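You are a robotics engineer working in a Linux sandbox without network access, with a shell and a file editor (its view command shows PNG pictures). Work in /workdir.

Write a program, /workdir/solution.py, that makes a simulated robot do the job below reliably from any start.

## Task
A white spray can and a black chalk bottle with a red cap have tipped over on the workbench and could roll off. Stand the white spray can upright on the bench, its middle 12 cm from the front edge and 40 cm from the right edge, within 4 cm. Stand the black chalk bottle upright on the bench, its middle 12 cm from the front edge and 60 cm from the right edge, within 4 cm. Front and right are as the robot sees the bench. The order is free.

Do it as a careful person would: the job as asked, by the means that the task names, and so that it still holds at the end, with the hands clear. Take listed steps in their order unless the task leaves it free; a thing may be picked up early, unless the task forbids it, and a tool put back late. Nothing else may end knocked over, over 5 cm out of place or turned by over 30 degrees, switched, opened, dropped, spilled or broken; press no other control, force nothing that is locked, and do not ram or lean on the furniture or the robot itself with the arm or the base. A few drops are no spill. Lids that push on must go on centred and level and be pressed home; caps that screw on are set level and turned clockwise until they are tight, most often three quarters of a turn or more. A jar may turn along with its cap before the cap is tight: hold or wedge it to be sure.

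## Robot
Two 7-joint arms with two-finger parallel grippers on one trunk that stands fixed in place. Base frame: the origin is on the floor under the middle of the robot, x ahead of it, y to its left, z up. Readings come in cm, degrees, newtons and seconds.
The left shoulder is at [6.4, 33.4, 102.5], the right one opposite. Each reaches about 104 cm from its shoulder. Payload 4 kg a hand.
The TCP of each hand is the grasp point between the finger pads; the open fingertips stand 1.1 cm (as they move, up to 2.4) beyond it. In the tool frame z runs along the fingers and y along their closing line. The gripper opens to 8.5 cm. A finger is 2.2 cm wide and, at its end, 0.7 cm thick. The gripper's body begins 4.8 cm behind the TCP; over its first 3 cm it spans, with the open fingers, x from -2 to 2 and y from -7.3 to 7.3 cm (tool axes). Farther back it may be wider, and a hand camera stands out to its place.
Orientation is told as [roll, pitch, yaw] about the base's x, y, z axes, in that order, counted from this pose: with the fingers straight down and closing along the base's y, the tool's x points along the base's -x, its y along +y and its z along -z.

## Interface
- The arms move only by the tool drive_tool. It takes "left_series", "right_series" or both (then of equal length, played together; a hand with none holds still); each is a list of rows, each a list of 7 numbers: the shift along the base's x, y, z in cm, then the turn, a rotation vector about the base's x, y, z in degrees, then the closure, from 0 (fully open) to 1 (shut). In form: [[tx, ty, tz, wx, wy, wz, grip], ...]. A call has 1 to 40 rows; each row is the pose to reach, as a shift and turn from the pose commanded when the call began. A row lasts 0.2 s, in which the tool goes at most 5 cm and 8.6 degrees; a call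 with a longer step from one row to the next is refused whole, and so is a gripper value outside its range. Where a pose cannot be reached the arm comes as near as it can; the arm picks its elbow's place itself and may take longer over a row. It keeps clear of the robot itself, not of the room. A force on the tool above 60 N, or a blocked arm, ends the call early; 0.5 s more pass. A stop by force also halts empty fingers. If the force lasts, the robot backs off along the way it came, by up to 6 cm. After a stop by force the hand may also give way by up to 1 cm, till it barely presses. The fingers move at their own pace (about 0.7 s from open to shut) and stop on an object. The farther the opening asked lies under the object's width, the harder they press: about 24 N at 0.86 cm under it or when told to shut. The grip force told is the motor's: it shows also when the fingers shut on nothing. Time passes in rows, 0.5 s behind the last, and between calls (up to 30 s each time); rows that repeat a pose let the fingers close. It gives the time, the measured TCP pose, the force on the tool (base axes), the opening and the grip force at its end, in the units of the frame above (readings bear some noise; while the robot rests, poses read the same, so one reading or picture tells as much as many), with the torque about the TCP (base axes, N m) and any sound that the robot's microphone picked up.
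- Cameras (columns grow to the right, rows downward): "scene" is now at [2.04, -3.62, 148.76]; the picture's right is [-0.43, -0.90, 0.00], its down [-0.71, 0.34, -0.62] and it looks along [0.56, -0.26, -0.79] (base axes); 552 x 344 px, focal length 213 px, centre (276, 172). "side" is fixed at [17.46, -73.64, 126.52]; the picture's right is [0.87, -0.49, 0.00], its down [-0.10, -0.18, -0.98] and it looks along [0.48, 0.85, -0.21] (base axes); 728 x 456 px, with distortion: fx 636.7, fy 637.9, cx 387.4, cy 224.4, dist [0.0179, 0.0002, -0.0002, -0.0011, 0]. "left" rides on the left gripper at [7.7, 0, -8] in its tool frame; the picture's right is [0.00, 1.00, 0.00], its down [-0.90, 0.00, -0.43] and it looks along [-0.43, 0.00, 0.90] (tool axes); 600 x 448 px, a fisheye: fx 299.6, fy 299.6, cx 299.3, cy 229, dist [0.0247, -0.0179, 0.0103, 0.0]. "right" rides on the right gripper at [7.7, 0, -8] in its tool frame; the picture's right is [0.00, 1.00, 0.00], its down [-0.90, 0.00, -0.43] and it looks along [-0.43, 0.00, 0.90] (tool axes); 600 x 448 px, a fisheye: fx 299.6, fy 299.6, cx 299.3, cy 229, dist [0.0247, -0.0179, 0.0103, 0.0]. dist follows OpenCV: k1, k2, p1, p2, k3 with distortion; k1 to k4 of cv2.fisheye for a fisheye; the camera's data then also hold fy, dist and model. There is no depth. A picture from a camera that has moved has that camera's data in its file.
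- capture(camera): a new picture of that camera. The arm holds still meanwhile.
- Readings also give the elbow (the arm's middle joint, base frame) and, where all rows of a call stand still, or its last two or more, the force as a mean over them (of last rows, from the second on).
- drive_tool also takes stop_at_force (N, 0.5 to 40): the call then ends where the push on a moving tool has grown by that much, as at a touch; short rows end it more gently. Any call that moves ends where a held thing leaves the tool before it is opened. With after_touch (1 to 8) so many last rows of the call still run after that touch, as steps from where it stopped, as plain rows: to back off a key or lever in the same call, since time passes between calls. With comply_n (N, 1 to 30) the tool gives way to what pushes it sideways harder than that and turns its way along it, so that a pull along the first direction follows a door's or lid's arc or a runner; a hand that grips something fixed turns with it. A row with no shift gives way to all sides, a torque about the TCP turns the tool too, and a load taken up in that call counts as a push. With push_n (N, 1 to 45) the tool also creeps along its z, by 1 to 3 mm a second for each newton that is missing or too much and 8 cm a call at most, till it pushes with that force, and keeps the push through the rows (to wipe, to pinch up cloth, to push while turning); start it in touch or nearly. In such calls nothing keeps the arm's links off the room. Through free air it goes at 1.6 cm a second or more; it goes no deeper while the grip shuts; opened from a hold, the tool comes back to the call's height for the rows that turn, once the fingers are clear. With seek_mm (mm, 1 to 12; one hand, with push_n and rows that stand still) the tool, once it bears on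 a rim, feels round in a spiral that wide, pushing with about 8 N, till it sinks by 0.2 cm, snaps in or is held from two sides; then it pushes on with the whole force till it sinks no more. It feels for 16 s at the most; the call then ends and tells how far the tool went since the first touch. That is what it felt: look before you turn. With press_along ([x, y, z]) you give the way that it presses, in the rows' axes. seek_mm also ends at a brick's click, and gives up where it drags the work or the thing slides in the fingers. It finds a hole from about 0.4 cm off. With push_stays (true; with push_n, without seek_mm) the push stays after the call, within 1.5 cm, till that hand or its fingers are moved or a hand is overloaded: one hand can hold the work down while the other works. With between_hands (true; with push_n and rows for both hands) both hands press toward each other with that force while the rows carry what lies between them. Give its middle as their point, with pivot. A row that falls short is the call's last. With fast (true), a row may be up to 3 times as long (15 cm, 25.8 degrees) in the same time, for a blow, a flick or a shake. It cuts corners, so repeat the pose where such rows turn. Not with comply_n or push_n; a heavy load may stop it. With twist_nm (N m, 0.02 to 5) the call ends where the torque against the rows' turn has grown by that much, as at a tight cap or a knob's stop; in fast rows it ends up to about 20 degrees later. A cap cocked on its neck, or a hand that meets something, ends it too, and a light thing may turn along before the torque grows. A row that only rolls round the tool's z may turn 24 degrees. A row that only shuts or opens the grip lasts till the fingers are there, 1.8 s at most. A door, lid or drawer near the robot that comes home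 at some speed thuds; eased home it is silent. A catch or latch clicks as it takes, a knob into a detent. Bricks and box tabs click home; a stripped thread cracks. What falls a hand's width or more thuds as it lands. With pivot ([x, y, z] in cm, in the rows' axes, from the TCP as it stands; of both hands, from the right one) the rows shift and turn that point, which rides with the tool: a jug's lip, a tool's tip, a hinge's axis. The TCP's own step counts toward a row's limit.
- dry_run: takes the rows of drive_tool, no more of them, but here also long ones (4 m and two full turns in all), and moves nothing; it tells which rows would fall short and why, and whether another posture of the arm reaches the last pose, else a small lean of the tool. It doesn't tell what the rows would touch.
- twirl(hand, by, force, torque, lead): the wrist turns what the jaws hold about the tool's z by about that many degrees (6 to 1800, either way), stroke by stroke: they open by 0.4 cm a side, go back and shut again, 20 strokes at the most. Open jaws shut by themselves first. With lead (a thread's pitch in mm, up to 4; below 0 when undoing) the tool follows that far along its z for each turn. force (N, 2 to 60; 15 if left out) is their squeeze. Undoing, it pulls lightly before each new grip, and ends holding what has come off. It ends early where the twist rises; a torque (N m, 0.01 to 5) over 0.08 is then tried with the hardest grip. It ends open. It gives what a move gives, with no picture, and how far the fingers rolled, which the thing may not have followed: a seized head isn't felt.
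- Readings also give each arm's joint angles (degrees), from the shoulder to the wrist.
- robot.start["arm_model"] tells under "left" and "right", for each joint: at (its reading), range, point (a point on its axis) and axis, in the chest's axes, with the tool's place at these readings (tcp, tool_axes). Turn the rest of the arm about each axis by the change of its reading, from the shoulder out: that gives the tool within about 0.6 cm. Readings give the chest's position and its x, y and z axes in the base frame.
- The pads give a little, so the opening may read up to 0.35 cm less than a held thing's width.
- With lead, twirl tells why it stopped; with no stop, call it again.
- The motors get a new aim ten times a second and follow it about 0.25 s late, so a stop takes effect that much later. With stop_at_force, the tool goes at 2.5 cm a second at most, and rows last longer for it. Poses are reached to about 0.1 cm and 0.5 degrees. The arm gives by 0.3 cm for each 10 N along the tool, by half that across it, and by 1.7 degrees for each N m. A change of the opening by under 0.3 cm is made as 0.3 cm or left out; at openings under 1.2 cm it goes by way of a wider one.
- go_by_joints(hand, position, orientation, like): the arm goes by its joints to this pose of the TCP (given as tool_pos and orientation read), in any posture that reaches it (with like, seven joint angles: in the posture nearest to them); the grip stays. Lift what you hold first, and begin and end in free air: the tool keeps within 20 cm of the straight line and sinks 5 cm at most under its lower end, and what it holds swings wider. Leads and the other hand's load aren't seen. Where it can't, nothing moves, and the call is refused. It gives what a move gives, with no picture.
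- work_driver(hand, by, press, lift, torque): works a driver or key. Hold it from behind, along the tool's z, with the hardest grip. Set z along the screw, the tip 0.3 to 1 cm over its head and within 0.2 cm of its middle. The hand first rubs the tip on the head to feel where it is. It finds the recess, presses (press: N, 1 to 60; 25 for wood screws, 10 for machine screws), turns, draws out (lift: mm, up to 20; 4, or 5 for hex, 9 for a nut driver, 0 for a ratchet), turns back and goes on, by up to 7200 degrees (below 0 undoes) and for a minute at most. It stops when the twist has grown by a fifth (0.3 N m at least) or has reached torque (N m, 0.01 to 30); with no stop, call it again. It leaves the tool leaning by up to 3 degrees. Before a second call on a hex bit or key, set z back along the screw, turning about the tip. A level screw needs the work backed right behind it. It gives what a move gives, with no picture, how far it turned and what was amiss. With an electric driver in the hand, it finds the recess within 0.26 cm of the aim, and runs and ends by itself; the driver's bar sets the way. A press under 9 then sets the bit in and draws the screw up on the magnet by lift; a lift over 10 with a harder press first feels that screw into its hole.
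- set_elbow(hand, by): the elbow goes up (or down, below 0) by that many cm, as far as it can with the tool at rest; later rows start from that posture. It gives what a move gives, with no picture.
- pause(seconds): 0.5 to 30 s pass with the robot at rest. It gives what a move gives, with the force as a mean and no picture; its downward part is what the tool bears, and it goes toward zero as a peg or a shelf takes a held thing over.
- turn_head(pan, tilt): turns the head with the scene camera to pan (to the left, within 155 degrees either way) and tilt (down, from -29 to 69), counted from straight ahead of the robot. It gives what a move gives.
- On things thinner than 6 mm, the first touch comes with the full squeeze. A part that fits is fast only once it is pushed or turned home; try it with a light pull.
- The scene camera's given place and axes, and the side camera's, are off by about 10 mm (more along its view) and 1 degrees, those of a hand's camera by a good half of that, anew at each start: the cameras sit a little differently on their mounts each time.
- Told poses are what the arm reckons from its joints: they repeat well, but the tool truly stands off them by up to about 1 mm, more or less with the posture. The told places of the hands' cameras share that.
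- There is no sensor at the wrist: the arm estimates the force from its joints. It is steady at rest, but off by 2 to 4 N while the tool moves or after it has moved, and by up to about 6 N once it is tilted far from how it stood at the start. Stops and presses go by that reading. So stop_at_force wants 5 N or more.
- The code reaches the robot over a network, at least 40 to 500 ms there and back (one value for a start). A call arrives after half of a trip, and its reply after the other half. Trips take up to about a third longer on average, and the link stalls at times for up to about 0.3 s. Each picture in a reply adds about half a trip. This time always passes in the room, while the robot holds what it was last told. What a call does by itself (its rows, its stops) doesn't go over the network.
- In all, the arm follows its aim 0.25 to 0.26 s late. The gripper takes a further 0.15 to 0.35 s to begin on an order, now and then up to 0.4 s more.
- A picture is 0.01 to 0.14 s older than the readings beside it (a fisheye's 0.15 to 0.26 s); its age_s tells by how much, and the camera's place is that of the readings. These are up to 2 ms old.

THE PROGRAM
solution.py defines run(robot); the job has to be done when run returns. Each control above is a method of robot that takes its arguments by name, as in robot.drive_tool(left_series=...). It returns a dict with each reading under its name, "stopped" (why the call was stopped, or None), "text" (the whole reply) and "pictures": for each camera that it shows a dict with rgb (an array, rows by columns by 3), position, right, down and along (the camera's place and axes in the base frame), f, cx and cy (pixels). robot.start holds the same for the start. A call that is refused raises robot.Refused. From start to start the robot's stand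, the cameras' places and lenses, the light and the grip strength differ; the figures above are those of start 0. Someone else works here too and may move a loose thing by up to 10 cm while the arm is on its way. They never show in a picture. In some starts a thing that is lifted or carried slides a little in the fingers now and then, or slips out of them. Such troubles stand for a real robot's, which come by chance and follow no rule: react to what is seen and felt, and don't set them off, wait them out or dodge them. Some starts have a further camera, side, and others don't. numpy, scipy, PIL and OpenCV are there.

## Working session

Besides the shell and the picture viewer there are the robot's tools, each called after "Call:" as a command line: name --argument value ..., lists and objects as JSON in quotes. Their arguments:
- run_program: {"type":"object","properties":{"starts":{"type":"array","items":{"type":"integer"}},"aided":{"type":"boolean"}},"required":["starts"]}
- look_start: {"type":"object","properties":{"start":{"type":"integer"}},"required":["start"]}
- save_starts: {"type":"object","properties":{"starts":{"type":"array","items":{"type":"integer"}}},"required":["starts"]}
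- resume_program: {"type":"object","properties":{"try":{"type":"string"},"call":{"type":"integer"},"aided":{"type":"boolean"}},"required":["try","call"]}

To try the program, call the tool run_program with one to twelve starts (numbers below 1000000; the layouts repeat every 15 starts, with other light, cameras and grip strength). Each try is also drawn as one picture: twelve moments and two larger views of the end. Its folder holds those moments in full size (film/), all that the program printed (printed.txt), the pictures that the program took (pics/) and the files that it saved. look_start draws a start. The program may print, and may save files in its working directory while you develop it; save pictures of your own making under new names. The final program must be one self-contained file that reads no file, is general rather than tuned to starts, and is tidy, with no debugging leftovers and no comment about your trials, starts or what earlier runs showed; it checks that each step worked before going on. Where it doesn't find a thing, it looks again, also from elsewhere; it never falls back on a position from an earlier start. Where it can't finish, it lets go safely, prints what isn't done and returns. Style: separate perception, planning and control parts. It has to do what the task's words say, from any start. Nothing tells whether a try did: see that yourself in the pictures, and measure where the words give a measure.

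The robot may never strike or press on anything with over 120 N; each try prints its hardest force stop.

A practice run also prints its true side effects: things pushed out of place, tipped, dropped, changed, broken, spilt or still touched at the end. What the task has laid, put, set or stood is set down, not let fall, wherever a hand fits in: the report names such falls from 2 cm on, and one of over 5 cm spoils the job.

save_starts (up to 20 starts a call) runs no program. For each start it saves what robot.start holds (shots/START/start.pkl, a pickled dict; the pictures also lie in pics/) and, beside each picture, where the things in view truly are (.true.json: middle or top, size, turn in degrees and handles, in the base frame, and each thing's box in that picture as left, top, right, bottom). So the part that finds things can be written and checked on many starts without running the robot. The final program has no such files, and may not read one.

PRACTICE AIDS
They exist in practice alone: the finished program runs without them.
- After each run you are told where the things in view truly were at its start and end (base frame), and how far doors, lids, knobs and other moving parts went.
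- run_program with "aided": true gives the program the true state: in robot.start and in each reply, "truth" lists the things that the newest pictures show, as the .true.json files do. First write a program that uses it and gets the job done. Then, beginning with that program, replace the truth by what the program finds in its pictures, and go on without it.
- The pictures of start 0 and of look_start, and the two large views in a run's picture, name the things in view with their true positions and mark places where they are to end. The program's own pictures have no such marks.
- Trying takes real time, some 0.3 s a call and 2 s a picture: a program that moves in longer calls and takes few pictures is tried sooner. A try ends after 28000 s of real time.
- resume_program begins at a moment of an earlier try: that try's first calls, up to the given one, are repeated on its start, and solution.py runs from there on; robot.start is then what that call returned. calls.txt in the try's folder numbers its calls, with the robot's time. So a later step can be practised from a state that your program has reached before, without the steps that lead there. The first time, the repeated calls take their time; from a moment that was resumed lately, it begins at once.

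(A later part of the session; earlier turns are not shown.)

```bash
cd /workdir; cat src/f_job.py; cat dev/build.py dev/debug.py
```

```text
# ======================================================================================
# The job
# ======================================================================================

class Job:
    # Where the left hand looks from, the right one mirrored: x, y, height over the shoulder, lean, twist.
    OVERVIEW = ((42, 30, 22.5, 0.5, 0.0), (48, 12, 20.5, 0.35, -0.9), (60, 22, 20.5, 0.55, 0.6),
                (54, 48, 20.5, 0.35, -0.6), (38, 50, 20.5, 0.6, 0.5))
    FARTHER = ((62, 4, 24.0, 0.8, 0.0), (70, 25, 24.0, 0.9, -0.5), (64, 50, 24.0, 0.9, 0.5), (45, 68, 24.0, 0.6, 0.0))
    PARKED = OVERVIEW[-1]

    def __init__(self, robot):
        self.hands = Hands(robot)
        self.arms = {hand: Arm(robot.start, hand) for hand in HANDS}
        self.scene = None
        self.cameras = {}           # each hand's lens and its place on the hand
        self.parked = set(HANDS)
        self.holder = None          # the hand that is at a thing
        self.held = None            # that thing, in the tool's frame
        self.failed_grasps = []

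    # ---- getting about

    def station(self, hand, x, y, height, lean, twist):
        arm = self.arms[hand]
        side = np.sign(arm.shoulder[1])
        return arm.leaning(np.array([x, side * y, arm.shoulder[2] + height]), lean, side * twist)

    def obstacles(self, hand, but=None, once_parked=False):
        """What is in the hand's way, with the other arm as it is or as it will be once parked."""
        other = OTHER[hand]
        pose, q = self.hands.pose(other), self.hands.joints(other)
        if once_parked and other not in self.parked:
            pose = self.station(other, *self.PARKED)
            q = self.arms[other].posture(pose[None])[0][0]
        balls = np.concatenate([self.arms[other].links(q), pose.place(HAND_BALLS)])
        if self.scene is None:
            return Obstacles(Relief(self.arms[hand].shoulder[2]), [], balls)
        return Obstacles(self.scene.relief, self.scene.known(but), balls)

    def route(self, hand, goal):
        return plan_route(self.arms[hand], self.hands.joints(hand), self.hands.pose(hand), goal,
                          self.obstacles(hand), FULL_OPENING)

    def go(self, hand, goal):
        """Bring the empty hand to a pose; returns whether it got there."""
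        path = self.route(hand, goal)
        if path is None:
            note('no route', hand, goal.p) #DEBUG
            return False
        self.parked.discard(hand)
        stopped = self.hands.move(hand, path, Hands.BRISK)
        if stopped:
            raise Trouble(f"the {hand} hand was stopped on its way: {stopped}")
        return self.hands.is_at(hand, goal, 1.5)

    def travel(self, hand, goal):
        """Like go, with the other arm out of the way first."""
        self.park(OTHER[hand])
        return self.go(hand, goal)

    def park(self, hand):
        if hand not in self.parked:
            goal = self.station(hand, *self.PARKED)
            if not self.go(hand, goal):
                self.rise(hand)
                if not self.go(hand, goal):
                    self.swing(hand, goal)
            self.parked.add(hand)

    def rise(self, hand):
        """Lift the hand over everything on the bench, drawing it in toward its shoulder."""
        pose, arm = self.hands.pose(hand), self.arms[hand]
        height = max(arm.shoulder[2] + 20.0 - pose.p[2], 0.0)
        self.hands.move(hand, pose.shifted((UP - 0.4 * arm.outward(pose.p)) * height), Hands.GENTLE, stop_at_force=20)

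    def swing(self, hand, goal):
        if not self.hands.swing_to(hand, goal, self.arms[hand].posture(goal[None])[0][0]):
            raise Trouble(f"the {hand} arm cannot get into its working posture")

    # ---- looking

    def view(self, hand):
        pose = self.hands.pose(hand)
        solids = [pose.place(part) for part in gripper_parts(self.hands.opening(hand))[:5]]
        if self.holder == OTHER[hand]:
            solids += [self.hands.pose(self.holder).place(part) for part in gripper_parts(self.hands.opening(self.holder))]
        view = View(hand, self.hands.picture(hand), solids)
        record(self, view) #DEBUG
        if hand not in self.cameras:
            self.cameras[hand] = view.lens, Pose(pose.local(view.pose.p[None])[0], pose.R.T @ view.pose.R)
        return self.scene.adopt(view) if self.scene else view

    def overview(self, stations):
        return [self.view(hand) for hand in HANDS for station in stations if self.travel(hand, self.station(hand, *station))]

    def survey(self):
        """Find the bench, its edges and what lies on it."""
        for hand in HANDS:
            self.swing(hand, self.station(hand, *self.OVERVIEW[0]))
        views = self.overview(self.OVERVIEW)
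        try:
            self.scene = Scene(views)
        except Trouble:
            self.scene = Scene(views + self.overview(self.FARTHER))
        note('scene', self.scene.corner.p, *(versus(thing) for thing in self.scene.known())) #DEBUG

    def search(self, shape):
        views = []
        for stations in (self.OVERVIEW, self.FARTHER):
            views += self.overview(stations)
            self.scene.search(shape, views)
            if self.scene.things[shape]:
                return self.scene.things[shape]
        raise Trouble(f"the {shape.name} is nowhere to be seen")

    def close_views(self, target, extent, count):
        hand = min(HANDS, key=lambda h: norm(target - self.arms[h].shoulder) + 8 * (h in self.parked))
        poses = plan_viewpoints(self.arms[hand], *self.cameras[hand], target, extent, self.obstacles(hand, None, True), count)
        return [self.view(hand) for pose in poses if self.travel(hand, pose)]

    def inspect(self, shape):
        """Find a thing's present pose from close by."""
        for _ in range(4):
            guess = self.scene.things[shape] or self.search(shape)
            views = self.close_views(guess.middle, 8 + shape.length / 3, 5 if guess.lies else 4)
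            if len(views) > 1 and self.scene.locate(shape, views, guess.middle):
                note('inspected', versus(self.scene.things[shape])) #DEBUG
                return self.scene.things[shape]
            note('not there', len(views), versus(self.scene.things[shape])) #DEBUG
        raise Trouble(f"the {shape.name} cannot be made out from close by")

    def held_thing(self):
        """Check the grip, and let the other hand see how the thing now sits in the fingers."""
        shape, pose, watcher = self.held.shape, self.hands.pose(self.holder), OTHER[self.holder]
        if self.hands.opening(self.holder) < 2 * shape.radius - 1.0:
            raise Trouble(f"the {shape.name} is no longer in the hand")
        expected = self.scene.things[shape] = self.held.carried_by(pose)
        points = plan_watchpoints(self.arms[watcher], self.cameras[watcher][1], expected, pose, self.obstacles(watcher))
        for point in [None] * (watcher not in self.parked) + points:
            if point is None or self.go(watcher, point):
                thing, match = fit_thing(expected, [self.view(watcher)], HELD_LEEWAY, pose.R, self.scene.known(shape))
                note('held', round(match, 2), 'slid', thing.offset_from(expected).round(2), self.hands.opening(self.holder), versus(thing)) #DEBUG
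                if match > 0.55:
                    self.held = thing.seen_from(pose)
                    return thing
        return expected

    # ---- handling

    def choose_move(self, thing):
        """The best planned move that the robot's own check agrees with."""
        obstacles = {hand: self.obstacles(hand, thing.shape, True) for hand in HANDS}
        moves = plan_moves(self.arms, thing, self.scene.goal(thing.shape), self.scene.corner, obstacles, self.failed_grasps)
        for move in moves[:25]:
            self.park(OTHER[move.hand])
            route = self.route(move.hand, move.grasp.backed(APPROACH))
            leaving = move.carry[-1].shifted(-UP * HOVER).backed(np.array([0.0, APPROACH]))
            note('try', describe(move, thing), route is not None) #DEBUG
            if route is not None and self.hands.can_follow(move.hand, chain(route[4::2], move.carry, leaving)):
                return move
        raise Trouble(f"there is no way to take the {thing.shape.name} to its place")

    def pick(self, move, thing):
        hand, shape = move.hand, thing.shape
        if not self.travel(hand, move.grasp.backed(APPROACH)):
            self.failed_grasps.append(move.grasp)
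            raise Trouble(f"the hand does not get to the {shape.name}")
        seen, match = fit_thing(thing, [self.view(hand)], RESTING_LEEWAY, others=self.scene.known(shape))
        note('before grasp', round(match, 2), seen.offset_from(thing).round(2), versus(seen)) #DEBUG
        if match < 0.45 or seen.offset_from(thing) > 1.2:
            raise Trouble(f"the {shape.name} is no longer where it was")
        self.hands.set_opening(hand, move.opening)
        self.holder, self.held = hand, thing.seen_from(move.grasp)
        self.hands.move(hand, move.grasp, Hands.SLOW, stop_at_force=9)
        if not self.hands.is_at(hand, move.grasp, 0.6):
            self.failed_grasps.append(move.grasp)
            raise Trouble(f"the fingers met something on their way to the {shape.name}")
        self.hands.set_opening(hand, 0.0)
        self.view(hand); note('gripped', self.hands.opening(hand), versus(self.held.carried_by(self.hands.pose(hand)))) #DEBUG
        if abs(self.hands.opening(hand) - 2 * shape.radius) > 0.7:
            raise Trouble(f"the {shape.name} does not sit well between the fingers")

    def carry(self, hand, path):
        stopped = self.hands.move(hand, path, Hands.GENTLE)
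        self.scene.things[self.held.shape] = self.held.carried_by(self.hands.pose(hand))
        note('carried', stopped, self.hands.is_at(hand, path[-1], 1.0), np.degrees(self.hands.joints(hand)).round()) #DEBUG
        if stopped:
            raise Trouble(f"carrying the {self.held.shape.name} ended early: {stopped}")

    def bring_over(self, hand, thing, targets):
        """Carry the thing, as it sits in the fingers now, over one of the targets; returns which."""
        grip = Grasps(self.hands.pose(hand)[None], self.hands.joints(hand)[None], np.zeros(1), np.zeros(1))
        for move in plan_carries(hand, self.arms[hand], grip, thing, targets, self.obstacles(hand, thing.shape), 0.0):
            if self.hands.can_follow(hand, move.carry):
                self.carry(hand, move.carry)
                return move.target
        return None

    def set_down(self, hand, target):
        """Lower the held thing till the bench bears it, setting it straight first if it has slid."""
        def is_over(thing):
            return norm(swing(thing.axis, target.axis)) < 0.06 and norm(level(thing.middle - target.middle)) < 1.2

        for _ in range(7):
            thing = self.held_thing()
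            if not is_over(thing):
                spare = lying_targets(self.scene.goal(thing.shape), self.scene.corner, self.obstacles(hand, thing.shape))
                target = self.bring_over(hand, thing, [(target, 0.0)]) or self.bring_over(hand, thing, spare)
                if target is None:
                    break
                continue
            lowest = self.hands.pose(hand).shifted(UP * (target.base[2] - thing.base[2] - 1.0))
            stopped = self.hands.move(hand, lowest, Hands.CREEP, stop_at_force=6)
            note('lowered', stopped, (self.hands.pose(hand).p - lowest.p).round(2), self.hands.readings[hand + '_ft_force']) #DEBUG
            thing = self.held_thing()
            if stopped and thing.offset_from(target) < 2.5 and abs(thing.base[2] - target.base[2]) < 0.9:
                return
            self.carry(hand, self.hands.pose(hand).shifted(UP * HOVER)[None])
        raise Trouble(f"the {self.held.shape.name} cannot be set down properly")

    def release(self, hand, opening):
        """Open the fingers and draw the hand straight back."""
        self.scene.things[self.held.shape], self.held = self.held.carried_by(self.hands.pose(hand)), None
        self.hands.set_opening(hand, opening)
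        self.hands.move(hand, self.hands.pose(hand).backed(APPROACH), Hands.GENTLE)
        self.hands.set_opening(hand, FULL_OPENING)
        self.holder = None
        self.park(OTHER[hand])

    def let_go(self):
        """After trouble: put down whatever is still held, and get the hand clear."""
        if self.held:
            hand, shape = self.holder, self.held.shape
            pose, gripping = self.hands.pose(hand), self.hands.closure[hand] == 1.0
            height = self.held.carried_by(pose).skin()[:, 2].min() - self.scene.top
            if gripping and self.hands.opening(hand) > 1.0 and height > 0.5:
                self.hands.move(hand, pose.shifted(-UP * (height + 1.0)), Hands.CREEP, stop_at_force=6)
            self.release(hand, max(self.hands.opening(hand) + 1.1 * gripping, 2 * shape.radius + 1.1))
            thing = self.scene.things[shape]
            axis = unit(level(thing.axis)) if thing.lies else UP
            thing.base, thing.axis = level(thing.base) + UP * (self.scene.top + shape.radius * thing.lies), axis

    def advance(self, shape):
        """Bring a thing one move nearer to standing at its place."""
        thing = self.inspect(shape)
        if self.scene.is_in_place(shape):
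            return True
        move = self.choose_move(thing)
        self.pick(move, thing)
        self.carry(move.hand, move.carry)
        self.set_down(move.hand, move.target)
        self.release(move.hand, 2 * shape.radius + 2.2)
        return False

    def stand_all(self):
        """Work till each thing has been seen in its place since the last move; returns those that have not."""
        checked, tries = set(), dict.fromkeys(SHAPES, 0)
        while waiting := [shape for shape in SHAPES if shape not in checked and tries[shape] < 10]:
            shape = min(waiting, key=lambda s: (self.scene.is_in_place(s) and tries[s] > 0 and s is not last, SHAPES.index(s)))
            last = shape
            try:
                if self.advance(shape):
                    checked.add(shape)
                    continue
            except Trouble as trouble:
                print(f"Trying again: {trouble}.")
                self.let_go()
            tries[shape] += 1
            checked.clear()
        return [shape for shape in SHAPES if shape not in checked]


def run(robot):
    job, undone = Job(robot), SHAPES
    start_log(job) #DEBUG
    try:
        job.survey()
        undone = job.stand_all()
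        for hand in HANDS:
            job.park(hand)
    except (Trouble, robot.Refused) as trouble:
        print(f"Stopping: {trouble}.")
        job.let_go()
    finally: save_log() #DEBUG
    for shape in undone:
        print(f"Not done: the {shape.name} does not stand at its place.")
import glob,sys
final='final' in sys.argv
s=''.join(open(f).read() for f in sorted(glob.glob('/workdir/src/*.py')))
if final: s=''.join(l for l in s.splitlines(True) if '#DEBUG' not in l)
else: s+=open('/workdir/dev/debug.py').read()
compile(s,'solution.py','exec'); open('/workdir/solution.py','w').write(s); print(len(s.splitlines()),'lines')


import pickle, time
np.set_printoptions(precision=2, suppress=True, linewidth=170)
LOG = dict(log=[], truth={}, notes=[])
def start_log(job):
    LOG['log'].clear(); LOG['truth'].clear(); LOG['notes'].clear()
    LOG['job'] = job; LOG['start'] = {k: v for k, v in job.hands.robot.start.items() if k != 'pictures'}
    def picture(camera):
        c = job.hands.robot.capture(camera=camera)
        LOG['now'] = c.get('truth') or []
        LOG['truth'].update({t['name']: t for t in LOG['now']})
        return c['pictures'][camera]
    job.hands.picture = picture
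    LOG['drives'] = []; drive0 = job.hands.drive
    def drive(hand, rows, **o):
        q0, p0 = job.hands.joints(hand), job.hands.pose(hand)
        st = drive0(hand, rows, **o)
        LOG['drives'].append(dict(hand=hand, q0=q0, p=p0.p, R=p0.R, rows=np.array(rows), q1=job.hands.joints(hand), stopped=st, text=job.hands.readings['text']))
        if st and 'as much as was asked' not in st or 'out of reach' in job.hands.readings['text'] or 'sound' in job.hands.readings['text']: note('!!', st, [l for l in job.hands.readings['text'].splitlines() if 'reach' in l or 'sound' in l])
        return st
    job.hands.drive = drive
def record(job, view):
    LOG['log'].append(dict(camera=view.camera, picture=view.picture, truth=LOG['now'], solids=view.solids, holder=job.holder, held=job.held and (job.held.shape.name, job.held.base, job.held.axis),
                           readings={k: v for k, v in job.hands.readings.items() if k != 'pictures'}))
def note(*a):
    line = f"{LOG['job'].hands.readings['time_s']:.0f}s v{len(LOG['log']) - 1} " + ' '.join(map(str, a))
    LOG['notes'].append(line); open('notes.txt', 'a').write(line + '\n')
def true_thing(shape, tr=None):
    tr = tr or LOG['truth']
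    n, c, h = ('fly spray can', 'fly spray cap', 11.8) if shape is CAN else ('chalk bottle', 'chalk bottle cap', 5.35)
    if n not in tr: return None
    t = tr[n]; y, tilt = np.radians([t['yaw'], t['tilt']])
    a = np.array([-np.sin(y) * np.sin(tilt), np.cos(y) * np.sin(tilt), np.cos(tilt)])
    if c in tr:
        d = np.array(tr[c]['centre']) - t['centre']
        if abs(norm(d) - (11.2 if shape is CAN else 4.8)) < 0.4 and unit(d) @ a < 0.9995: a = unit(unit(level(d)) * np.sin(tilt) + UP * np.cos(tilt))
    return Thing(shape, np.array(t['centre']) - a * h, a)
def versus(thing):
    if thing is None: return 'None'
    s = f"{thing.shape.name.split()[-1]} {thing.middle.round(1)} {thing.axis.round(2)}"
    t = true_thing(thing.shape)
    if t is not None: s += f" err {(thing.middle - t.middle).round(2)} {np.degrees(norm(swing(thing.axis, t.axis))):.1f}deg"
    h = LOG['job'].holder
    if t is not None and h:
        r = t.seen_from(LOG['job'].hands.pose(h)); s += f" inhand {r.at(r.shape.balance).round(1)} {np.degrees(np.arcsin(r.axis[1:])).round(1)}"
    return s
def describe(m, th):
    z = m.grasp.R[:, 2]; r = unit(-z + th.axis * (z @ th.axis)); e = m.carry[-1]
    return f"{m.hand} c{m.cost:.1f} t{np.degrees(np.arcsin(-z@th.axis)):.0f} phi{np.degrees(np.arcsin(r@np.cross(UP,th.axis))):.0f} cam{np.sign(m.grasp.R[:,0]@th.axis):.0f} s{(m.grasp.p-th.base)@th.axis:.1f} b{(m.grasp.p-th.base)@r:.1f} o{m.opening:.1f} endz{e.R[:,2].round(2)} tgt{m.target.middle.round(0)}{m.target.axis.round(1)}"
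def save_log():
    sc = LOG['job'].scene
    pickle.dump(dict(start=LOG['start'], log=LOG['log'], drives=LOG['drives'], cal=sc and (sc.top, sc.errors, sc.wood), corner=sc and (sc.corner.p, sc.corner.R), heights=sc and sc.relief.heights), open('log.pkl', 'wb'))
```

```bash
cd /workdir; cat src/c1_camera.py src/c2_calib.py src/c4_sweep.py src/c4b_edges.py src/c4c_relief.py
```

```text
# ======================================================================================
# Perception
# ======================================================================================

class Lens:
    """Maps between a camera's own axes and its pixels; `clear` marks the pixels that show the room."""

    def __init__(self, picture):
        self.focal = np.array([picture["f"], picture.get("fy", picture["f"])])
        self.centre = np.array([picture["cx"], picture["cy"]])
        self.size = np.array(picture["rgb"].shape[1::-1])
        self.slants = np.linspace(0, 1.45, 400)
        if picture.get("model") == "fisheye":
            self.radii = self.slants * np.polyval([*picture["dist"][::-1], 1.0], self.slants ** 2)
            widest = 1.0
        else:
            self.radii, widest = np.tan(self.slants), 1.4
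        self.all_rays = self.rays(np.stack(np.meshgrid(*map(np.arange, self.size)), -1)).astype(np.float32)
        self.clear = self.all_rays[..., 2] > np.cos(widest)

    def pixels(self, points):
        aside = np.maximum(np.hypot(points[..., 0], points[..., 1]), 1e-9)
        radius = np.interp(np.arctan2(aside, points[..., 2]), self.slants, self.radii)
        return points[..., :2] * (radius / aside)[..., None] * self.focal + self.centre

    def rays(self, pixels):
        flat = (pixels - self.centre) / self.focal
        slant = np.interp(norm(flat), self.radii, self.slants)[..., None]
        return np.concatenate([unit(flat) * np.sin(slant), np.cos(slant)], -1)

    def sees(self, points):
        pixels = np.rint(self.pixels(points)).astype(int)
        inside = np.clip(pixels, 1, self.size - 2)
        return (pixels == inside).all(-1) & self.clear[inside[..., 1], inside[..., 0]]

    def block(self, solids, margin):
        """Mark as hidden what lies behind convex solids, each given as points in the camera's axes."""
        hidden = np.zeros(self.clear.shape, np.uint8)
        spikes = np.concatenate([np.eye(3), -np.eye(3)]) * margin
        for points in solids:
            points = (points[:, None] + spikes).reshape(-1, 3)
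            points = points[points[:, 2] > 0.3]
            if len(points) > 2:
                cv2.fillConvexPoly(hidden, cv2.convexHull(self.pixels(points).astype(np.int32)), 1)
        self.clear = self.clear & (hidden == 0)


class View:
    """One picture with the pose it was taken from and the robot's own solids at that time."""

    def __init__(self, camera, picture, solids):
        self.camera, self.picture, self.solids = camera, picture, solids
        self.rgb = cv2.GaussianBlur(picture["rgb"].astype(np.float32), (0, 0), 0.7)
        axes = np.column_stack([picture["right"], picture["down"], picture["along"]])
        self.told = Pose(np.array(picture["position"], float), Rotation.from_matrix(axes).as_matrix())
        self.correct(np.zeros(6), 0.9)

    def moved(self, error):
        """The camera's pose if its mount is off by this shift and turn (in its own axes)."""
        return Pose(self.told.p + self.told.R @ error[:3], self.told.R @ turn(error[3:]))

    def correct(self, error, margin):
        self.pose, self.lens = self.moved(error), Lens(self.picture)
        self.lens.block([self.pose.local(points) for points in self.solids], margin)

    def pixels(self, points):
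        return self.lens.pixels((points - self.pose.p) @ self.pose.R)

    def sees(self, points):
        return self.lens.sees((points - self.pose.p) @ self.pose.R)

    def sample(self, image, points):
        """Values of an image of this view at a 2-d array of points, and where they are seen."""
        pixels = self.pixels(points).astype(np.float32)
        seen = cv2.remap(self.lens.clear.view(np.uint8), pixels, None, cv2.INTER_NEAREST)
        return cv2.remap(image, pixels, None, cv2.INTER_LINEAR, borderMode=cv2.BORDER_REPLICATE), seen > 0

    def without(self, things):
        """The same view, but blind to the pixels that show these things."""
        view = copy.copy(self)
        view.lens = copy.copy(self.lens)
        for thing in things:
            gaps = ray_gaps(thing, self.pose.p, self.lens.all_rays @ self.pose.R.T)
            view.lens.clear = view.lens.clear & (np.minimum(*gaps) > 0.25)
        return view

    def balance(self, top, wood=None):
        """Log colours relative to the bench's wood, which fills most of the view near the camera."""
        logs = np.log(self.rgb + 8)
        ahead = np.r_[max(self.pose.p[0], 60.0), self.pose.p[1]]
        values, seen = self.sample(logs, flat_grid(ahead - (15, 40), ahead + (15, 40), 1.0, top))
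        if wood is not None:
            seen &= np.ptp(values - wood, axis=-1) < 0.15
            values, seen = np.concatenate([values[seen], np.tile(wood, (30, 1))]), slice(None)
        self.wood = np.median(values[seen], 0)
        self.colours = (logs - self.wood).astype(np.float32)

def flat_grid(low, high, cell, height):
    """Points of a level grid; rows run along x and columns along y."""
    x, y = np.meshgrid(np.arange(low[0], high[0], cell), np.arange(low[1], high[1], cell), indexing="ij")
    return np.stack([x, y, np.full_like(x, height)], -1)


def blur(image, sigma):
    return cv2.GaussianBlur(image, (0, 0), sigma)


def texture(rgb, seen, sigma):
    """Local contrast of the brightness, free of exposure and soft shadows."""
    bright = np.log(rgb @ np.float32([0.2, 0.4, 0.4]) + 12)
    weight = seen.astype(np.float32)
    cover = blur(weight, sigma) + 1e-4
    detail = (bright - blur(bright * weight, sigma) / cover) * weight
    return detail / np.sqrt(blur(detail ** 2, sigma) / cover + 0.006 ** 2)


def match_marks(views):
    """Marks seen in two views, as rows of (view, view) and of (ray, ray) in the cameras' axes."""
    finder, found = cv2.SIFT_create(2500, contrastThreshold=0.02, edgeThreshold=15), []
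    for view in views:
        eye = view.pose.p
        grid = flat_grid(eye - 62, eye + 62, 0.2, eye[2] - 45)
        rgb, seen = view.sample(view.rgb, grid)
        image = np.clip(128 + 45 * texture(rgb, seen, 8), 0, 255).astype(np.uint8)
        marks, traits = finder.detectAndCompute(image, cv2.erode(seen.view(np.uint8), np.ones((13, 13))))
        places = grid[0, 0] + np.array([[m.pt[1] - 0.25, m.pt[0] - 0.25, 0] for m in marks]).reshape(-1, 3) * 0.2
        found.append((unit(places - eye) @ view.pose.R, np.radians([m.angle for m in marks]), traits))
    pairs, rays = [], []
    for (i, (rays_i, angles_i, traits_i)), (j, (rays_j, angles_j, traits_j)) in itertools.combinations(enumerate(found), 2):
        if min(len(rays_i), len(rays_j)) < 2 or not 5 < norm(views[i].pose.p - views[j].pose.p) < 60:
            continue
        for best, second in cv2.BFMatcher().knnMatch(traits_i, traits_j, k=2):
            aligned = np.cos(angles_i[best.queryIdx] - angles_j[best.trainIdx]) > 0.95
            if aligned and best.distance < 0.8 * second.distance:
                pairs.append((i, j))
                rays.append((rays_i[best.queryIdx], rays_j[best.trainIdx]))
    return np.array(pairs, int).reshape(-1, 2), np.array(rays).reshape(-1, 2, 3)


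def calibrate(views):
    """The bench's height and each camera's mount error, from marks on the bench that views share."""
    cameras = sorted({view.camera for view in views})
    pairs, rays = match_marks(views)

    def mismatch(unknown, use):
        errors = dict(zip(cameras, unknown[1:].reshape(-1, 6)))
        poses = chain(*(view.moved(errors[view.camera]) for view in views))[pairs[use]]
        lines = apply(poses.R, rays[use])
        hits = poses.p + lines * ((unknown[0] - poses.p[..., 2]) / lines[..., 2])[..., None]
        return (hits[:, 0] - hits[:, 1])[:, :2]

    told = np.zeros(6 * len(cameras))
    heights = np.arange(45.0, min(view.pose.p[2] for view in views) - 15, 0.5)
    votes = [(norm(mismatch(np.r_[height, told], slice(None))) < 1.2).sum() for height in heights]
    unknown = np.r_[heights[np.argmax(votes)], told]
    spread = np.tile([0.6] * 3 + [0.012] * 3, len(cameras))
    for limit in (2.5, 1.0, 0.4, 0.25):
        use = norm(mismatch(unknown, slice(None))) < limit
        if use.sum() < 40:
            raise Trouble("the bench top is not in sight")
        unknown = optimize.least_squares(
            lambda u: np.r_[mismatch(u, use).ravel(), 0.1 * u[1:] / spread], unknown, loss="cauchy", f_scale=limit / 3).x
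    note('cal',len(pairs),use.sum(),norm(mismatch(unknown,use)).mean().round(3)) #DEBUG
    return unknown[0], dict(zip(cameras, unknown[1:].reshape(-1, 6)))


def agreement(views, layers, grid, window):
    """How the views agree on a surface at the grid: correlation, colour, colour spread and number of views."""
    count, total, squares = (np.zeros(grid.shape[:2] + (4,), np.float32) for _ in range(3))
    for view, layer in zip(views, layers):
        values, seen = view.sample(layer, grid)
        values *= seen[..., None]
        count += seen[..., None]
        total += values
        squares += values ** 2
    others = np.maximum(count - 1, 0)
    shared = blur(((total ** 2 - squares) / np.maximum(count, 1))[..., 0], window)
    whole = blur((others * squares / np.maximum(count, 1))[..., 0], window)
    variance = (squares - total ** 2 / np.maximum(count, 1)) / np.maximum(others, 1)
    colour = (total / np.maximum(count, 1))[..., 1:]
    return shared / (whole + 0.05), colour, np.sqrt(np.maximum(variance[..., 1:], 0).mean(-1)), count[..., 0]


def matching_layers(view):
    return np.dstack([texture(view.rgb, view.lens.clear, 4), view.colours])


def smooth_costs(costs, step_cost, jump_cost):
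    """Semi-global smoothing of a cost volume (rows by columns by heights)."""
    total = np.zeros_like(costs)
    for axis, direction in itertools.product((0, 1), (1, -1)):
        lines, sums = (np.moveaxis(volume, axis, 0)[::direction] for volume in (costs, total))
        run = np.zeros_like(lines[0])
        for line, out in zip(lines, sums):
            run -= run.min(-1, keepdims=True)
            run = line + np.minimum(np.minimum(run, ndimage.minimum_filter1d(run, 3) + step_cost), jump_cost)
            out += run
    return total


def sweep_heights(views, grid, highest):
    """Height of the surface over each point of a grid on the bench."""
    layers = [matching_layers(view) for view in views]
    heights = np.arange(0, highest, 0.4, dtype=np.float32)
    costs = []
    for height in heights:
        correlation, colour, spread, count = agreement(views, layers, grid + UP * height, 1.6)
        not_wood = ramp(np.maximum(np.ptp(colour, axis=-1), -0.3 * colour[..., 1]), 0.15, 0.35)
        support = np.maximum(ramp(correlation, 0.1, 0.9), 0.6 * not_wood) * blur(ramp(spread, 0.3, 0.05), 0.8)
        trust = ramp(count, 1, 4)
        costs.append(trust * (1 - support) + (1 - trust) * 0.75 + 0.006 * height)
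    best = smooth_costs(np.stack(costs, -1).astype(np.float32), 0.3, 1.8).argmin(-1)
    return cv2.medianBlur(heights[best], 5)


def find_corner(views, top):
    """The bench's front right corner, with x to the back and y to the left along its edges; or None."""
    layers, cell = [matching_layers(view) for view in views], 0.25
    grid = flat_grid((15, -120), (95, 20), cell, top)
    correlation, _, _, count = agreement(views, layers, grid, 2.5)
    evidence = np.where(count >= 3, np.clip(correlation - 0.4, -0.3, 0.3), 0).astype(np.float32)

    def strip(corner, low, high):
        """Evidence for the bench top in a rectangle given in the corner's axes."""
        points = corner.place(flat_grid(low, high, cell, 0.0))
        return cv2.remap(evidence, ((points - grid[0, 0]) / cell)[..., 1::-1].astype(np.float32), None, cv2.INTER_LINEAR)

    def best_corner(angle):
        middle = Pose(grid.mean((0, 1)), turn(UP * angle))
        behind = strip(middle, (-40, -70), (40, 70))[::-1, ::-1].cumsum(0).cumsum(1)[::-1, ::-1]
        score = behind[:-80] - 0.8 * behind[80:]
        row, column = np.unravel_index(score.argmax(), score.shape)
        return score[row, column], middle.shifted(middle.R @ (row * cell - 40, column * cell - 70, 0))

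    corner = max(map(best_corner, np.radians(np.arange(-25, 25.1, 0.5))), key=lambda entry: entry[0])[1]
    if (strip(corner, (1, 1), (12, 30)).mean() < 0.1 or strip(corner, (-6, 0), (-1, 30)).mean() > -0.1
            or strip(corner, (0, -6), (12, -1)).mean() > -0.1):
        return None

    def sharpest(corner, axis, length):
        """The greatest change of colour across an edge near to where it is expected, and the corner moved there."""
        across, along = np.meshgrid(np.arange(-1.5, 2.0, 0.1), np.arange(1.0, length, 0.5), indexing="ij")
        points = corner.p + across[..., None] * corner.R[:, axis] + along[..., None] * corner.R[:, 1 - axis]
        colours, seen = map(np.array, zip(*(view.sample(view.colours, points) for view in views)))
        steps = norm((np.diff(colours, axis=1) * seen.all(1)[:, None, :, None]).sum((0, 2)))
        return steps.max(), corner.shifted(corner.R[:, axis] * (across[steps.argmax(), 0] + 0.05))

    trials = [Pose(corner.p + corner.R[:, 0] * 35 * angle, turn(UP * angle) @ corner.R)
              for angle in np.radians(np.arange(-3.5, 3.6, 0.2))]
    corner = max((sharpest(trial, 0, 70.0) for trial in trials), key=lambda entry: entry[0])[1]
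    return sharpest(corner, 1, 12.0)[1]


class Relief:
    """Height map of the bench and of the clutter on it, without the things to be stood up."""
    CELL = 0.25
    RADII = (0.0, 0.25, 0.5, 0.75, 1.0, 1.5, 2.0, 3.0, 4.5, 6.5, 9.0)

    def __init__(self, top):
        self.top = top
        self.grid = flat_grid((15, -110), (130, 110), self.CELL, top)
        self.heights = np.zeros(self.grid.shape[:2], np.float32)
        self.refresh()

    def disc(self, radius):
        return cv2.getStructuringElement(cv2.MORPH_ELLIPSE, (2 * round(radius / self.CELL) + 1,) * 2)

    def refresh(self):
        self.grown, self.shrunk = (np.stack([change(self.heights, self.disc(radius)) for radius in self.RADII], -1)
                                   for change in (cv2.dilate, cv2.erode))

    def cells(self, points):
        index = np.rint((points[..., :2] - self.grid[0, 0, :2]) / self.CELL).astype(int)
        return tuple(np.moveaxis(np.clip(index, 0, np.array(self.heights.shape) - 1), -1, 0))

    def survey(self, views, corner):
        """Map the whole bench coarsely. Tall clutter may overhang, so it is taken as taller and wider."""
        heights = sweep_heights(views, self.grid[::2, ::2], 28.0).repeat(2, 0).repeat(2, 1)
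        heights *= (corner.local(self.grid)[..., :2] > 1.5).all(-1)
        tall = cv2.dilate(cv2.erode(np.uint8(heights > 9), self.disc(2.0)), self.disc(6.0))
        self.heights = np.maximum(heights, 26.0 * tall).astype(np.float32)
        self.refresh()

    def refine(self, views, thing, corner):
        """Map the low clutter next to a thing finely."""
        (top_row, bottom_row), (left, right) = self.cells(thing.middle + np.array([[-22.0], [22.0]]))
        patch = np.s_[top_row:bottom_row, left:right]
        grid, old = self.grid[patch], self.heights[patch]
        new = sweep_heights(views, grid, 9.0) * (corner.local(grid)[..., :2] > 1.5).all(-1)
        self.heights[patch] = np.where((thing.distance(grid) < 7.0) & (old < 20.0), new, old)
        self.refresh()

    def clearance(self, points):
        """Distance from each point to the surface, negative under it."""
        def distance(rises):
            return np.sqrt((np.maximum(rises, 0) ** 2 + np.float32(self.RADII) ** 2).min(-1))

        heights = (points[..., 2:] - self.top).astype(np.float32)
        room = np.minimum(distance(heights - self.grown[self.cells(points)]), 11.0)
        under = room == 0
        room[under] = -distance(self.shrunk[self.cells(points[under])] - heights[under])
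        return room - np.sign(room) * self.CELL / 2

    def headroom(self, points):
        """How high each point is over the highest clutter within 2 cm of it."""
        return points[..., 2] - self.top - self.grown[..., self.RADII.index(2.0)][self.cells(points)]
```

```bash
cd /workdir; cat src/c5_things.py src/c6_scene.py; cat dev/common.py dev/t_null.py dev/show.sh; ls; ls dev; ls runs 2>/dev/null
```

```text
def ramp(values, low, high):
    return np.clip((values - low) / (high - low), 0, 1)


def likeness(view, shape):
    """For each pixel, how much it looks like any part of the shape, and like its cap."""
    red, green, blue = np.moveaxis(view.colours, -1, 0)
    if shape is CAN:
        pale = ramp(blue - red, 0.11, 0.28) * ramp(np.maximum(green, blue), -0.8, -0.45)
        return np.dstack([pale, pale])
    black = ramp(blue - red + 0.11 * ramp(green, -0.9, -1.3), 0.06, 0.2) * ramp(green, 0.0, -0.35)
    cap = ramp(red - green, 0.3, 0.52)
    return np.dstack([np.maximum(black, cap), cap])


def ray_gaps(thing, eyes, rays):
    """By how much rays pass the thing's body and its cap; negative where they hit."""
    offset = eyes - thing.base
    height, climb = dot(offset, thing.axis), dot(rays, thing.axis)
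    climb = np.where(np.abs(climb) < 1e-4, 1e-4, climb)
    aside, drift = offset - height[..., None] * thing.axis, rays - climb[..., None] * thing.axis
    square, cross, pace = dot(aside, aside), dot(aside, drift), dot(drift, drift) + 1e-9

    def radial(distance):
        distance = np.maximum(distance, 0)
        return np.sqrt(np.maximum(square + 2 * cross * distance + pace * distance ** 2, 0))

    nearest = np.maximum(-cross / pace, 0)
    passing, gaps = height + climb * nearest, []
    for profile in (thing.shape.body, thing.shape.cap):
        heights, radii = np.array(profile).T
        gap = np.maximum(radial(nearest) - np.interp(passing, heights, radii),
                         np.maximum(heights[0] - passing, passing - heights[-1]))
        for ring, radius in profile:
            gap = np.minimum(gap, radial((ring - height) / climb) - radius)
        gaps.append(gap)
    return gaps


def silhouette(thing, eyes, rays, softness):
    """Soft masks of the whole thing and of the visible part of its cap."""
    body, cap = (ramp(gap, softness, -softness) for gap in ray_gaps(thing, eyes, rays))
    cap_in_front = dot(rays, thing.axis) < 0
    return np.minimum(body + cap, 1), np.where(cap_in_front, cap, cap * (1 - body))


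def pixels_near(thing, views, band, others=()):
    """A sample of the pixels on the thing and in a band round it: eyes, rays, likenesses and those of the backdrop."""
    samples = []
    for view in views:
        rays, looks = view.lens.all_rays @ view.pose.R.T, likeness(view, thing.shape)
        gaps, clear = np.minimum(*ray_gaps(thing, view.pose.p, rays)), view.lens.clear.copy()
        for other in others:
            if norm(other.middle - view.pose.p) < norm(thing.middle - view.pose.p):
                near = clear & (gaps < 2 * band)
                clear[near] = np.minimum(*ray_gaps(other, view.pose.p, rays[near])) > 0.4
        ring = np.float32(clear & (gaps > 0.7 * band) & (gaps < 2 * band))
        reach = 0.7 * band * view.lens.focal[0] / norm(thing.middle - view.pose.p)
        backdrop = blur(np.float32(looks[..., 0]) * ring, reach) / (blur(ring, reach) + 1e-3)
        index = np.random.default_rng(0).permutation(np.flatnonzero(clear & (gaps < band)))[:3000]
        samples.append((np.tile(view.pose.p, (len(index), 1)), rays.reshape(-1, 3)[index],
                        looks.reshape(-1, 2)[index], backdrop.ravel()[index]))
    return [np.concatenate(column) for column in zip(*samples)]


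def fit_thing(guess, views, leeway, axes=np.eye(3), others=()):
    """The pose near the guess whose outline fits the pictures best, and a match from 0 to 1.

    leeway: the shifts and turns to expect along and about the given axes.
    """
    def posed(change):
        axis = turn(axes @ change[3:]) @ guess.axis
        return Thing(guess.shape, guess.middle + axes @ change[:3] - axis * guess.shape.length / 2, axis)

    def misfit(scaled):
        whole, cap = silhouette(posed(scaled * leeway), eyes, rays, softness)
        parts = [whole + (1 - whole) * backdrop - looks[:, 0]] + ([cap - looks[:, 1]] if guess.shape is BOTTLE else [])
        return np.concatenate(parts + [1.5 * scaled])

    scaled = np.zeros(6)
    for band, softness in ((3.0, 0.9), (1.2, 0.2)):
        eyes, rays, looks, backdrop = pixels_near(posed(scaled * leeway), views, band, others)
        if len(rays) < 150:
            return guess, 0.0
        scaled = optimize.least_squares(misfit, scaled, max_nfev=25, xtol=1e-4, ftol=1e-5).x
    thing = posed(scaled * leeway)
    whole, cap = silhouette(thing, eyes, rays, softness)

    def mean(values, weights):
        return (values @ weights + 0.6 * 20) / (weights.sum() + 20)

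    fill = min(mean(looks[:, 0], whole), mean(looks[:, 1], cap) + 0.1)
    return thing, float(fill - looks[:, 0] @ (1 - whole) / ((1 - whole).sum() + 20))


def cap_contrast(thing, views):
    """How much darker the can's cap end is than its base end; negative if it is taken the wrong way round."""
    contrasts = []
    for view in views:
        toward = frame(thing.axis, view.pose.p - thing.middle)
        height, angle = np.meshgrid(np.linspace(1.2, 4.2, 10), np.linspace(-0.8, 0.8, 12))
        patch = thing.at(height) + heading(angle) @ toward.T * thing.shape.radius
        ends = [view.sample(view.colours, patch + thing.axis * shift) for shift in (0, thing.shape.length - 5.4)]
        if all(seen.mean() > 0.7 for _, seen in ends):
            contrasts.append(np.subtract(*(np.percentile(colours[seen].mean(-1), 65) for colours, seen in ends)))
    return np.mean(contrasts) if contrasts else 0.0


def spot_candidates(shape, views, top, low, high, count):
    """The likeliest poses of the shape, lying or standing, between two corners on the bench."""
    cell, likes, layers = 0.5, [likeness(view, shape) for view in views], {}
    grid = flat_grid(low, high, cell, top)

    def layer(height):
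        if height not in layers:
            values, seen = map(np.array, zip(*(v.sample(like, grid + UP * height) for v, like in zip(views, likes))))
            layers[height] = blur((values * seen[..., None]).sum(0) / (seen.sum(0)[..., None] + 0.3), 0.7)
        return layers[height]

    def mean_at(points, part):
        total = 0
        for x, y, z in points:
            total += cv2.warpAffine(layer(round(z, 1))[..., part], np.float32([[1, 0, -y / cell], [0, 1, -x / cell]]),
                                    grid.shape[1::-1], flags=cv2.INTER_NEAREST)
        return total / len(points)

    def rows(heights, radii, angles):
        return np.array([(r * np.cos(a), r * np.sin(a), h) for h, r in zip(heights, radii) for a in angles])

    along, found = np.linspace(0.8, shape.length - 0.8, 8), []
    for axis in [*heading(np.arange(36) * np.pi / 18), UP]:
        standing = bool(axis[2] > 0.5)
        base = UP * 0.0 if standing else UP * shape.radius - axis * shape.length / 2
        pose = Pose(base, frame(axis, np.array([1.0, 0, 0]) if standing else np.cross(UP, axis)))
        angles = np.arange(4) * np.pi / 2 if standing else (0, np.pi)
        around = rows(along, shape.radius_at(along) + 2.0, angles)
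        ends = np.array([[0, 0, -2.5], [0, 0, shape.length + 2.5]])[standing:]
        score = (np.minimum(mean_at(pose.place(rows(along, shape.radius_at(along) * 0.6, angles)), 0),
                            mean_at(pose.place(rows([shape.length - 1.1], [0.5], angles)), 1) + 0.1)
                 - 0.5 * mean_at(pose.place(around), 0) - 0.2 * mean_at(pose.place(ends), 0))
        for _ in range(count):
            row, column = np.unravel_index(score.argmax(), score.shape)
            found.append((score[row, column], Thing(shape, grid[row, column] + base, axis)))
            score[max(row - 12, 0):row + 13, max(column - 12, 0):column + 13] = -1
    best = []
    for score, thing in sorted(found, key=lambda entry: -entry[0]):
        if score > 0.2 and all(norm(thing.middle - other.middle) > 4.0 for other in best):
            best.append(thing)
    return best[:count]


FREE_LEEWAY = np.array([3.0, 3.0, 0.8, 0.12, 0.12, 0.5])
RESTING_LEEWAY = np.array([2.0, 2.0, 0.005, 0.001, 0.001, 0.3])
HELD_LEEWAY = np.array([1.0, 0.05, 1.0, 0.01, 0.25, 0.01])


def settled(thing, views, top, others):
    """The thing fitted as resting flat on the bench, unless it clearly leans on something."""
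    axis, height = (unit(level(thing.axis)), thing.shape.radius) if thing.lies else (UP, thing.shape.length / 2)
    flat = Thing(thing.shape, level(thing.middle) + UP * (top + height) - axis * thing.shape.length / 2, axis)
    return fit_thing(flat, views, RESTING_LEEWAY, others=others)[0] if flat.offset_from(thing) < 1.5 else thing


def find_thing(shape, views, top, low, high, others=()):
    """The shape's pose between two corners on the bench, or None."""
    fits = [fit_thing(guess, views, FREE_LEEWAY, others=others)
            for guess in spot_candidates(shape, views, top, low, high, 3)]
    note('   fits',[(t.middle.round(1),round(m,2)) for t,m in fits]) #DEBUG
    thing, match = max(fits, key=lambda fit: fit[1], default=(None, 0.0))
    if match < 0.58:
        return None
    thing = settled(thing, views, top, others)
    if shape is CAN: note('   cap',round(cap_contrast(thing, views),3)) #DEBUG
    if shape is CAN and cap_contrast(thing, views) < 0:
        return Thing(shape, thing.at(shape.length), -thing.axis)
    return thing



class Scene:
    """What is known of the bench and the things on it, all from this run's pictures."""

    def __init__(self, views):
        self.top, self.errors = calibrate(views)
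        for view in views:
            view.correct(self.errors[view.camera], 0.3)
            view.balance(self.top)
        self.wood = {camera: np.median([view.wood for view in views if view.camera == camera], 0) for camera in self.errors}
        self.corner = find_corner(views, self.top)
        if self.corner is None:
            raise Trouble("the bench's front right corner is not in sight")
        self.things = {}
        for shape in SHAPES:
            self.search(shape, views)
        self.relief = Relief(self.top)
        self.relief.survey([view.without(self.known()) for view in views], self.corner)

    def known(self, but=None):
        return [thing for shape, thing in self.things.items() if thing and shape is not but]

    def adopt(self, view):
        view.correct(self.errors[view.camera], 0.3)
        view.balance(self.top, self.wood[view.camera])
        return view

    def goal(self, shape):
        return Thing(shape, self.corner.p + self.corner.R @ (*shape.place, 0.0), UP)

    def is_in_place(self, shape):
        thing = self.things[shape]
        return bool(thing) and thing.tilt < 0.12 and norm(thing.middle - self.goal(shape).middle) < 3.2

    def search(self, shape, views):
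        """Look for a thing on all of the bench that the arms can reach."""
        low = self.corner.p
        self.things[shape] = find_thing(shape, views, self.top, low, low + (62, 150, 0), self.known(shape))

    def locate(self, shape, views, near):
        """Look for a thing round a point, in close views; these also map the clutter next to it."""
        thing = self.things[shape] = find_thing(shape, views, self.top, near - 26, near + 26, self.known(shape))
        if thing and norm(level(thing.middle - near)) < 6.0:
            self.relief.refine([view.without(self.known()) for view in views], thing, self.corner)
            return True
        return False
import pickle,glob,time,sys
sys.path.insert(0,'/workdir/dev')
from montage import montage
for f in sorted(glob.glob('/workdir/src/[a-e]*.py')): exec(compile(open(f).read(),f,'exec'))
note=lambda *a: print(*a) if VERBOSE else 0
VERBOSE=False
np.set_printoptions(precision=2,suppress=True,linewidth=170)
def rpose(r,h): return Pose(np.array(r[h+'_tool_pos']),Rotation.from_euler('xyz',r[h+'_orientation'],degrees=True).as_matrix()@FINGERS_DOWN)
def load(path):
    D=pickle.load(open(path,'rb'))
    for l in D['log']:
        h=l['camera']; r=l['readings']
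        l['view']=View(h,l['picture'],[rpose(r,h).place(p) for p in gripper_parts(r[h+'_opening'])[:5]])
    D['truth']={t['name']+(str(t['size'][0]) if 'offcut' in t['name'] else ''):t for l in D['log'] for t in l['truth']}
    return D
LOGS=sorted(glob.glob('/workdir/runs/00[45]_*/log.pkl'))
def true_things(tr):
    out={}
    for sh,n,c,h in ((CAN,'fly spray can','fly spray cap',11.8),(BOTTLE,'chalk bottle','chalk bottle cap',5.35)):
        y=np.radians(tr[n]['yaw']); a=np.array([-np.sin(y),np.cos(y),0]); out[sh.name]=Thing(sh,np.array(tr[n]['centre'])-a*h,a)
    return out
def ready(p):
    D=load(p); z,e=pickle.load(open(p.replace('log.pkl','cal.pkl'),'rb'))
    for l in D['log']: l['view'].correct(e[l['camera']],0.3); l['view'].balance(z)
    D['z']=z; return D
def hcolor(H,grid,tr,scale=2):
    im=cv2.applyColorMap(np.clip(np.sqrt(np.maximum(H,0)/28)*255,0,255).astype('uint8'),cv2.COLORMAP_TURBO)
    im=cv2.resize(im,None,fx=scale,fy=scale,interpolation=cv2.INTER_NEAREST); cell=grid[1,0,0]-grid[0,0,0]
    for n,t in tr.items():
        if 'size' in t and 'centre' in t:
            sz=t['size']; y=np.radians(t['yaw'])
            if t['tilt']==90: sz=[sz[0],sz[2]]
            c=np.array([[-1,-1],[1,-1],[1,1],[-1,1]])*np.array(sz[:2])/2@np.array([[np.cos(y),np.sin(y)],[-np.sin(y),np.cos(y)]])+t['centre'][:2]
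            uv=((c-grid[0,0,:2])/cell+.5)[:,::-1]*scale
            cv2.polylines(im,[uv.astype(np.int32)],True,(255,255,255),1)
    return im[::-1,::-1].copy()
def overlay(v,things,crop=None,half=130,scale=2):
    im=np.clip(v.picture['rgb'][...,::-1].astype(float)*(0.7+0.3*v.lens.clear[...,None]),0,255).astype('uint8')
    im=cv2.resize(im,None,fx=scale,fy=scale,interpolation=cv2.INTER_CUBIC)
    rays=v.lens.all_rays@v.pose.R.T
    for th,col in zip(things,[(0,255,0),(255,0,255),(255,255,0),(0,255,255)]):
        for g in ray_gaps(th,v.pose.p,rays):
            m=(cv2.resize(g.astype('float32').clip(-3,3),None,fx=scale,fy=scale)<0).astype('uint8')
            cv2.drawContours(im,cv2.findContours(m,cv2.RETR_LIST,cv2.CHAIN_APPROX_NONE)[0],-1,col,1)
    if crop is not None:
        c=v.pixels(crop[None])[0]*scale; im=cv2.getRectSubPix(im,(2*half*scale,)*2,(float(round(c[0])),float(round(c[1]))))
    return im
def err(th,tr):
    d=th.at(th.shape.length/2)-tr.middle; n=np.cross(UP,tr.axis)
    return np.array([d@tr.axis,d@n,d[2],np.degrees(th.axis@n),np.degrees(th.axis[2])])
exec(open('/workdir/dev/debug.py').read().replace('def note(','def note_('))
def run_log(name):
    D=pickle.load(open(glob.glob(f'/workdir/runs/{name}*/log.pkl')[0],'rb')); D['z'],err_,wood=D['cal']
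    class Lazy(dict):
        def __missing__(s,i):
            l=D['log'][i]; h=l['camera']; r=l['readings']
            v=View(h,l['picture'],l['solids']); v.correct(err_[h],0.3); v.balance(D['z'],wood[h]); v.tool=rpose(r,l['holder'] or h)
            v.truth={t['name']:t for t in l['truth']}; s[i]=v; return v
    D['V']=Lazy(); return D
from common import *
DR=[]
for p in sorted(glob.glob('/workdir/runs/008*/log.pkl')):
    D=pickle.load(open(p,'rb')); arms={h:Arm(D['start'],h) for h in HANDS}
    DR+=[(arms[d['hand']],d) for d in D['drives'] if not d['stopped'] and 'out of reach' not in d['text'] and np.abs(d['rows'][:,:6]).max()>1]
print(len(DR))
def pinv_follow(arm,d,W=np.ones(7),bias=None):
    q=d['q0'][None].copy()
    for r in d['rows']:
        goal=Pose((d['p']+r[:3])[None],(turn(np.radians(r[3:6]))@d['R'])[None])
        for it in range(3):
            tool,pts,h=arm.forward(q); miss=np.concatenate([(goal.p-tool.p)/30,turn_vector(goal.R@inverse(tool.R))],-1)[0]
            J=np.concatenate([np.cross(h,tool.p[:,None]-pts)/30,h],-1)[0].T
            b=np.zeros(7) if bias is None or it else bias(q[0])
            q=q+b+(W[:,None]*J.T)@np.linalg.solve((J*W)@J.T+1e-5*np.eye(6),miss-J@b)
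    n=np.linalg.svd(J)[2][-1]
    return q[0],n
if __name__=='__main__':
  for arm,d in DR[:75]:
    q,n=pinv_follow(arm,d); n=n*np.sign(n[0]); e=np.degrees((d['q1']-q)@n)
    print(d['hand'][0],len(d['rows']),np.degrees(d['q0']).round().astype(int),np.degrees(d['q1']).round().astype(int),f'{e:.1f}',n.round(1))
#!/bin/bash
# usage: show.sh runprefix [pattern]
for d in /workdir/runs/$1*; do echo "== $(basename $d)"; cat $d/printed.txt; grep -E "${2:-held|grip|no route|not there|lowered|short by|refused|!!|try}" $d/notes.txt | sed -E 's/stopped in row [0-9]+ \([a-z]+ hand\): the force on the tool changed by as much as was asked; [^[]*/touch /; s/ +/ /g; s/\[ /[/g; s/ \]/]/g' | cut -c1-${3:-200}; done
dev
pics
runs
shots
solution.py
src
start0
armtest.py
build.py
common.py
debug.py
gather.py
iktest.py
m1.png
m2.png
m3.png
montage.py
show.sh
t_cal.py
t_col.py
t_corner.py
t_dsm.py
t_edge.py
t_find.py
t_held.py
t_held2.py
t_lab.py
t_null.py
t_ov.py
t_plan.py
t_plan2.py
t_watch.py
003_start0
004_start0
005_start1
005_start15
005_start16
005_start2
005_start22
006_start0
007_start1
007_start2
007_start3
007_start4
008_start5
008_start6
008_start7
008_start8
```

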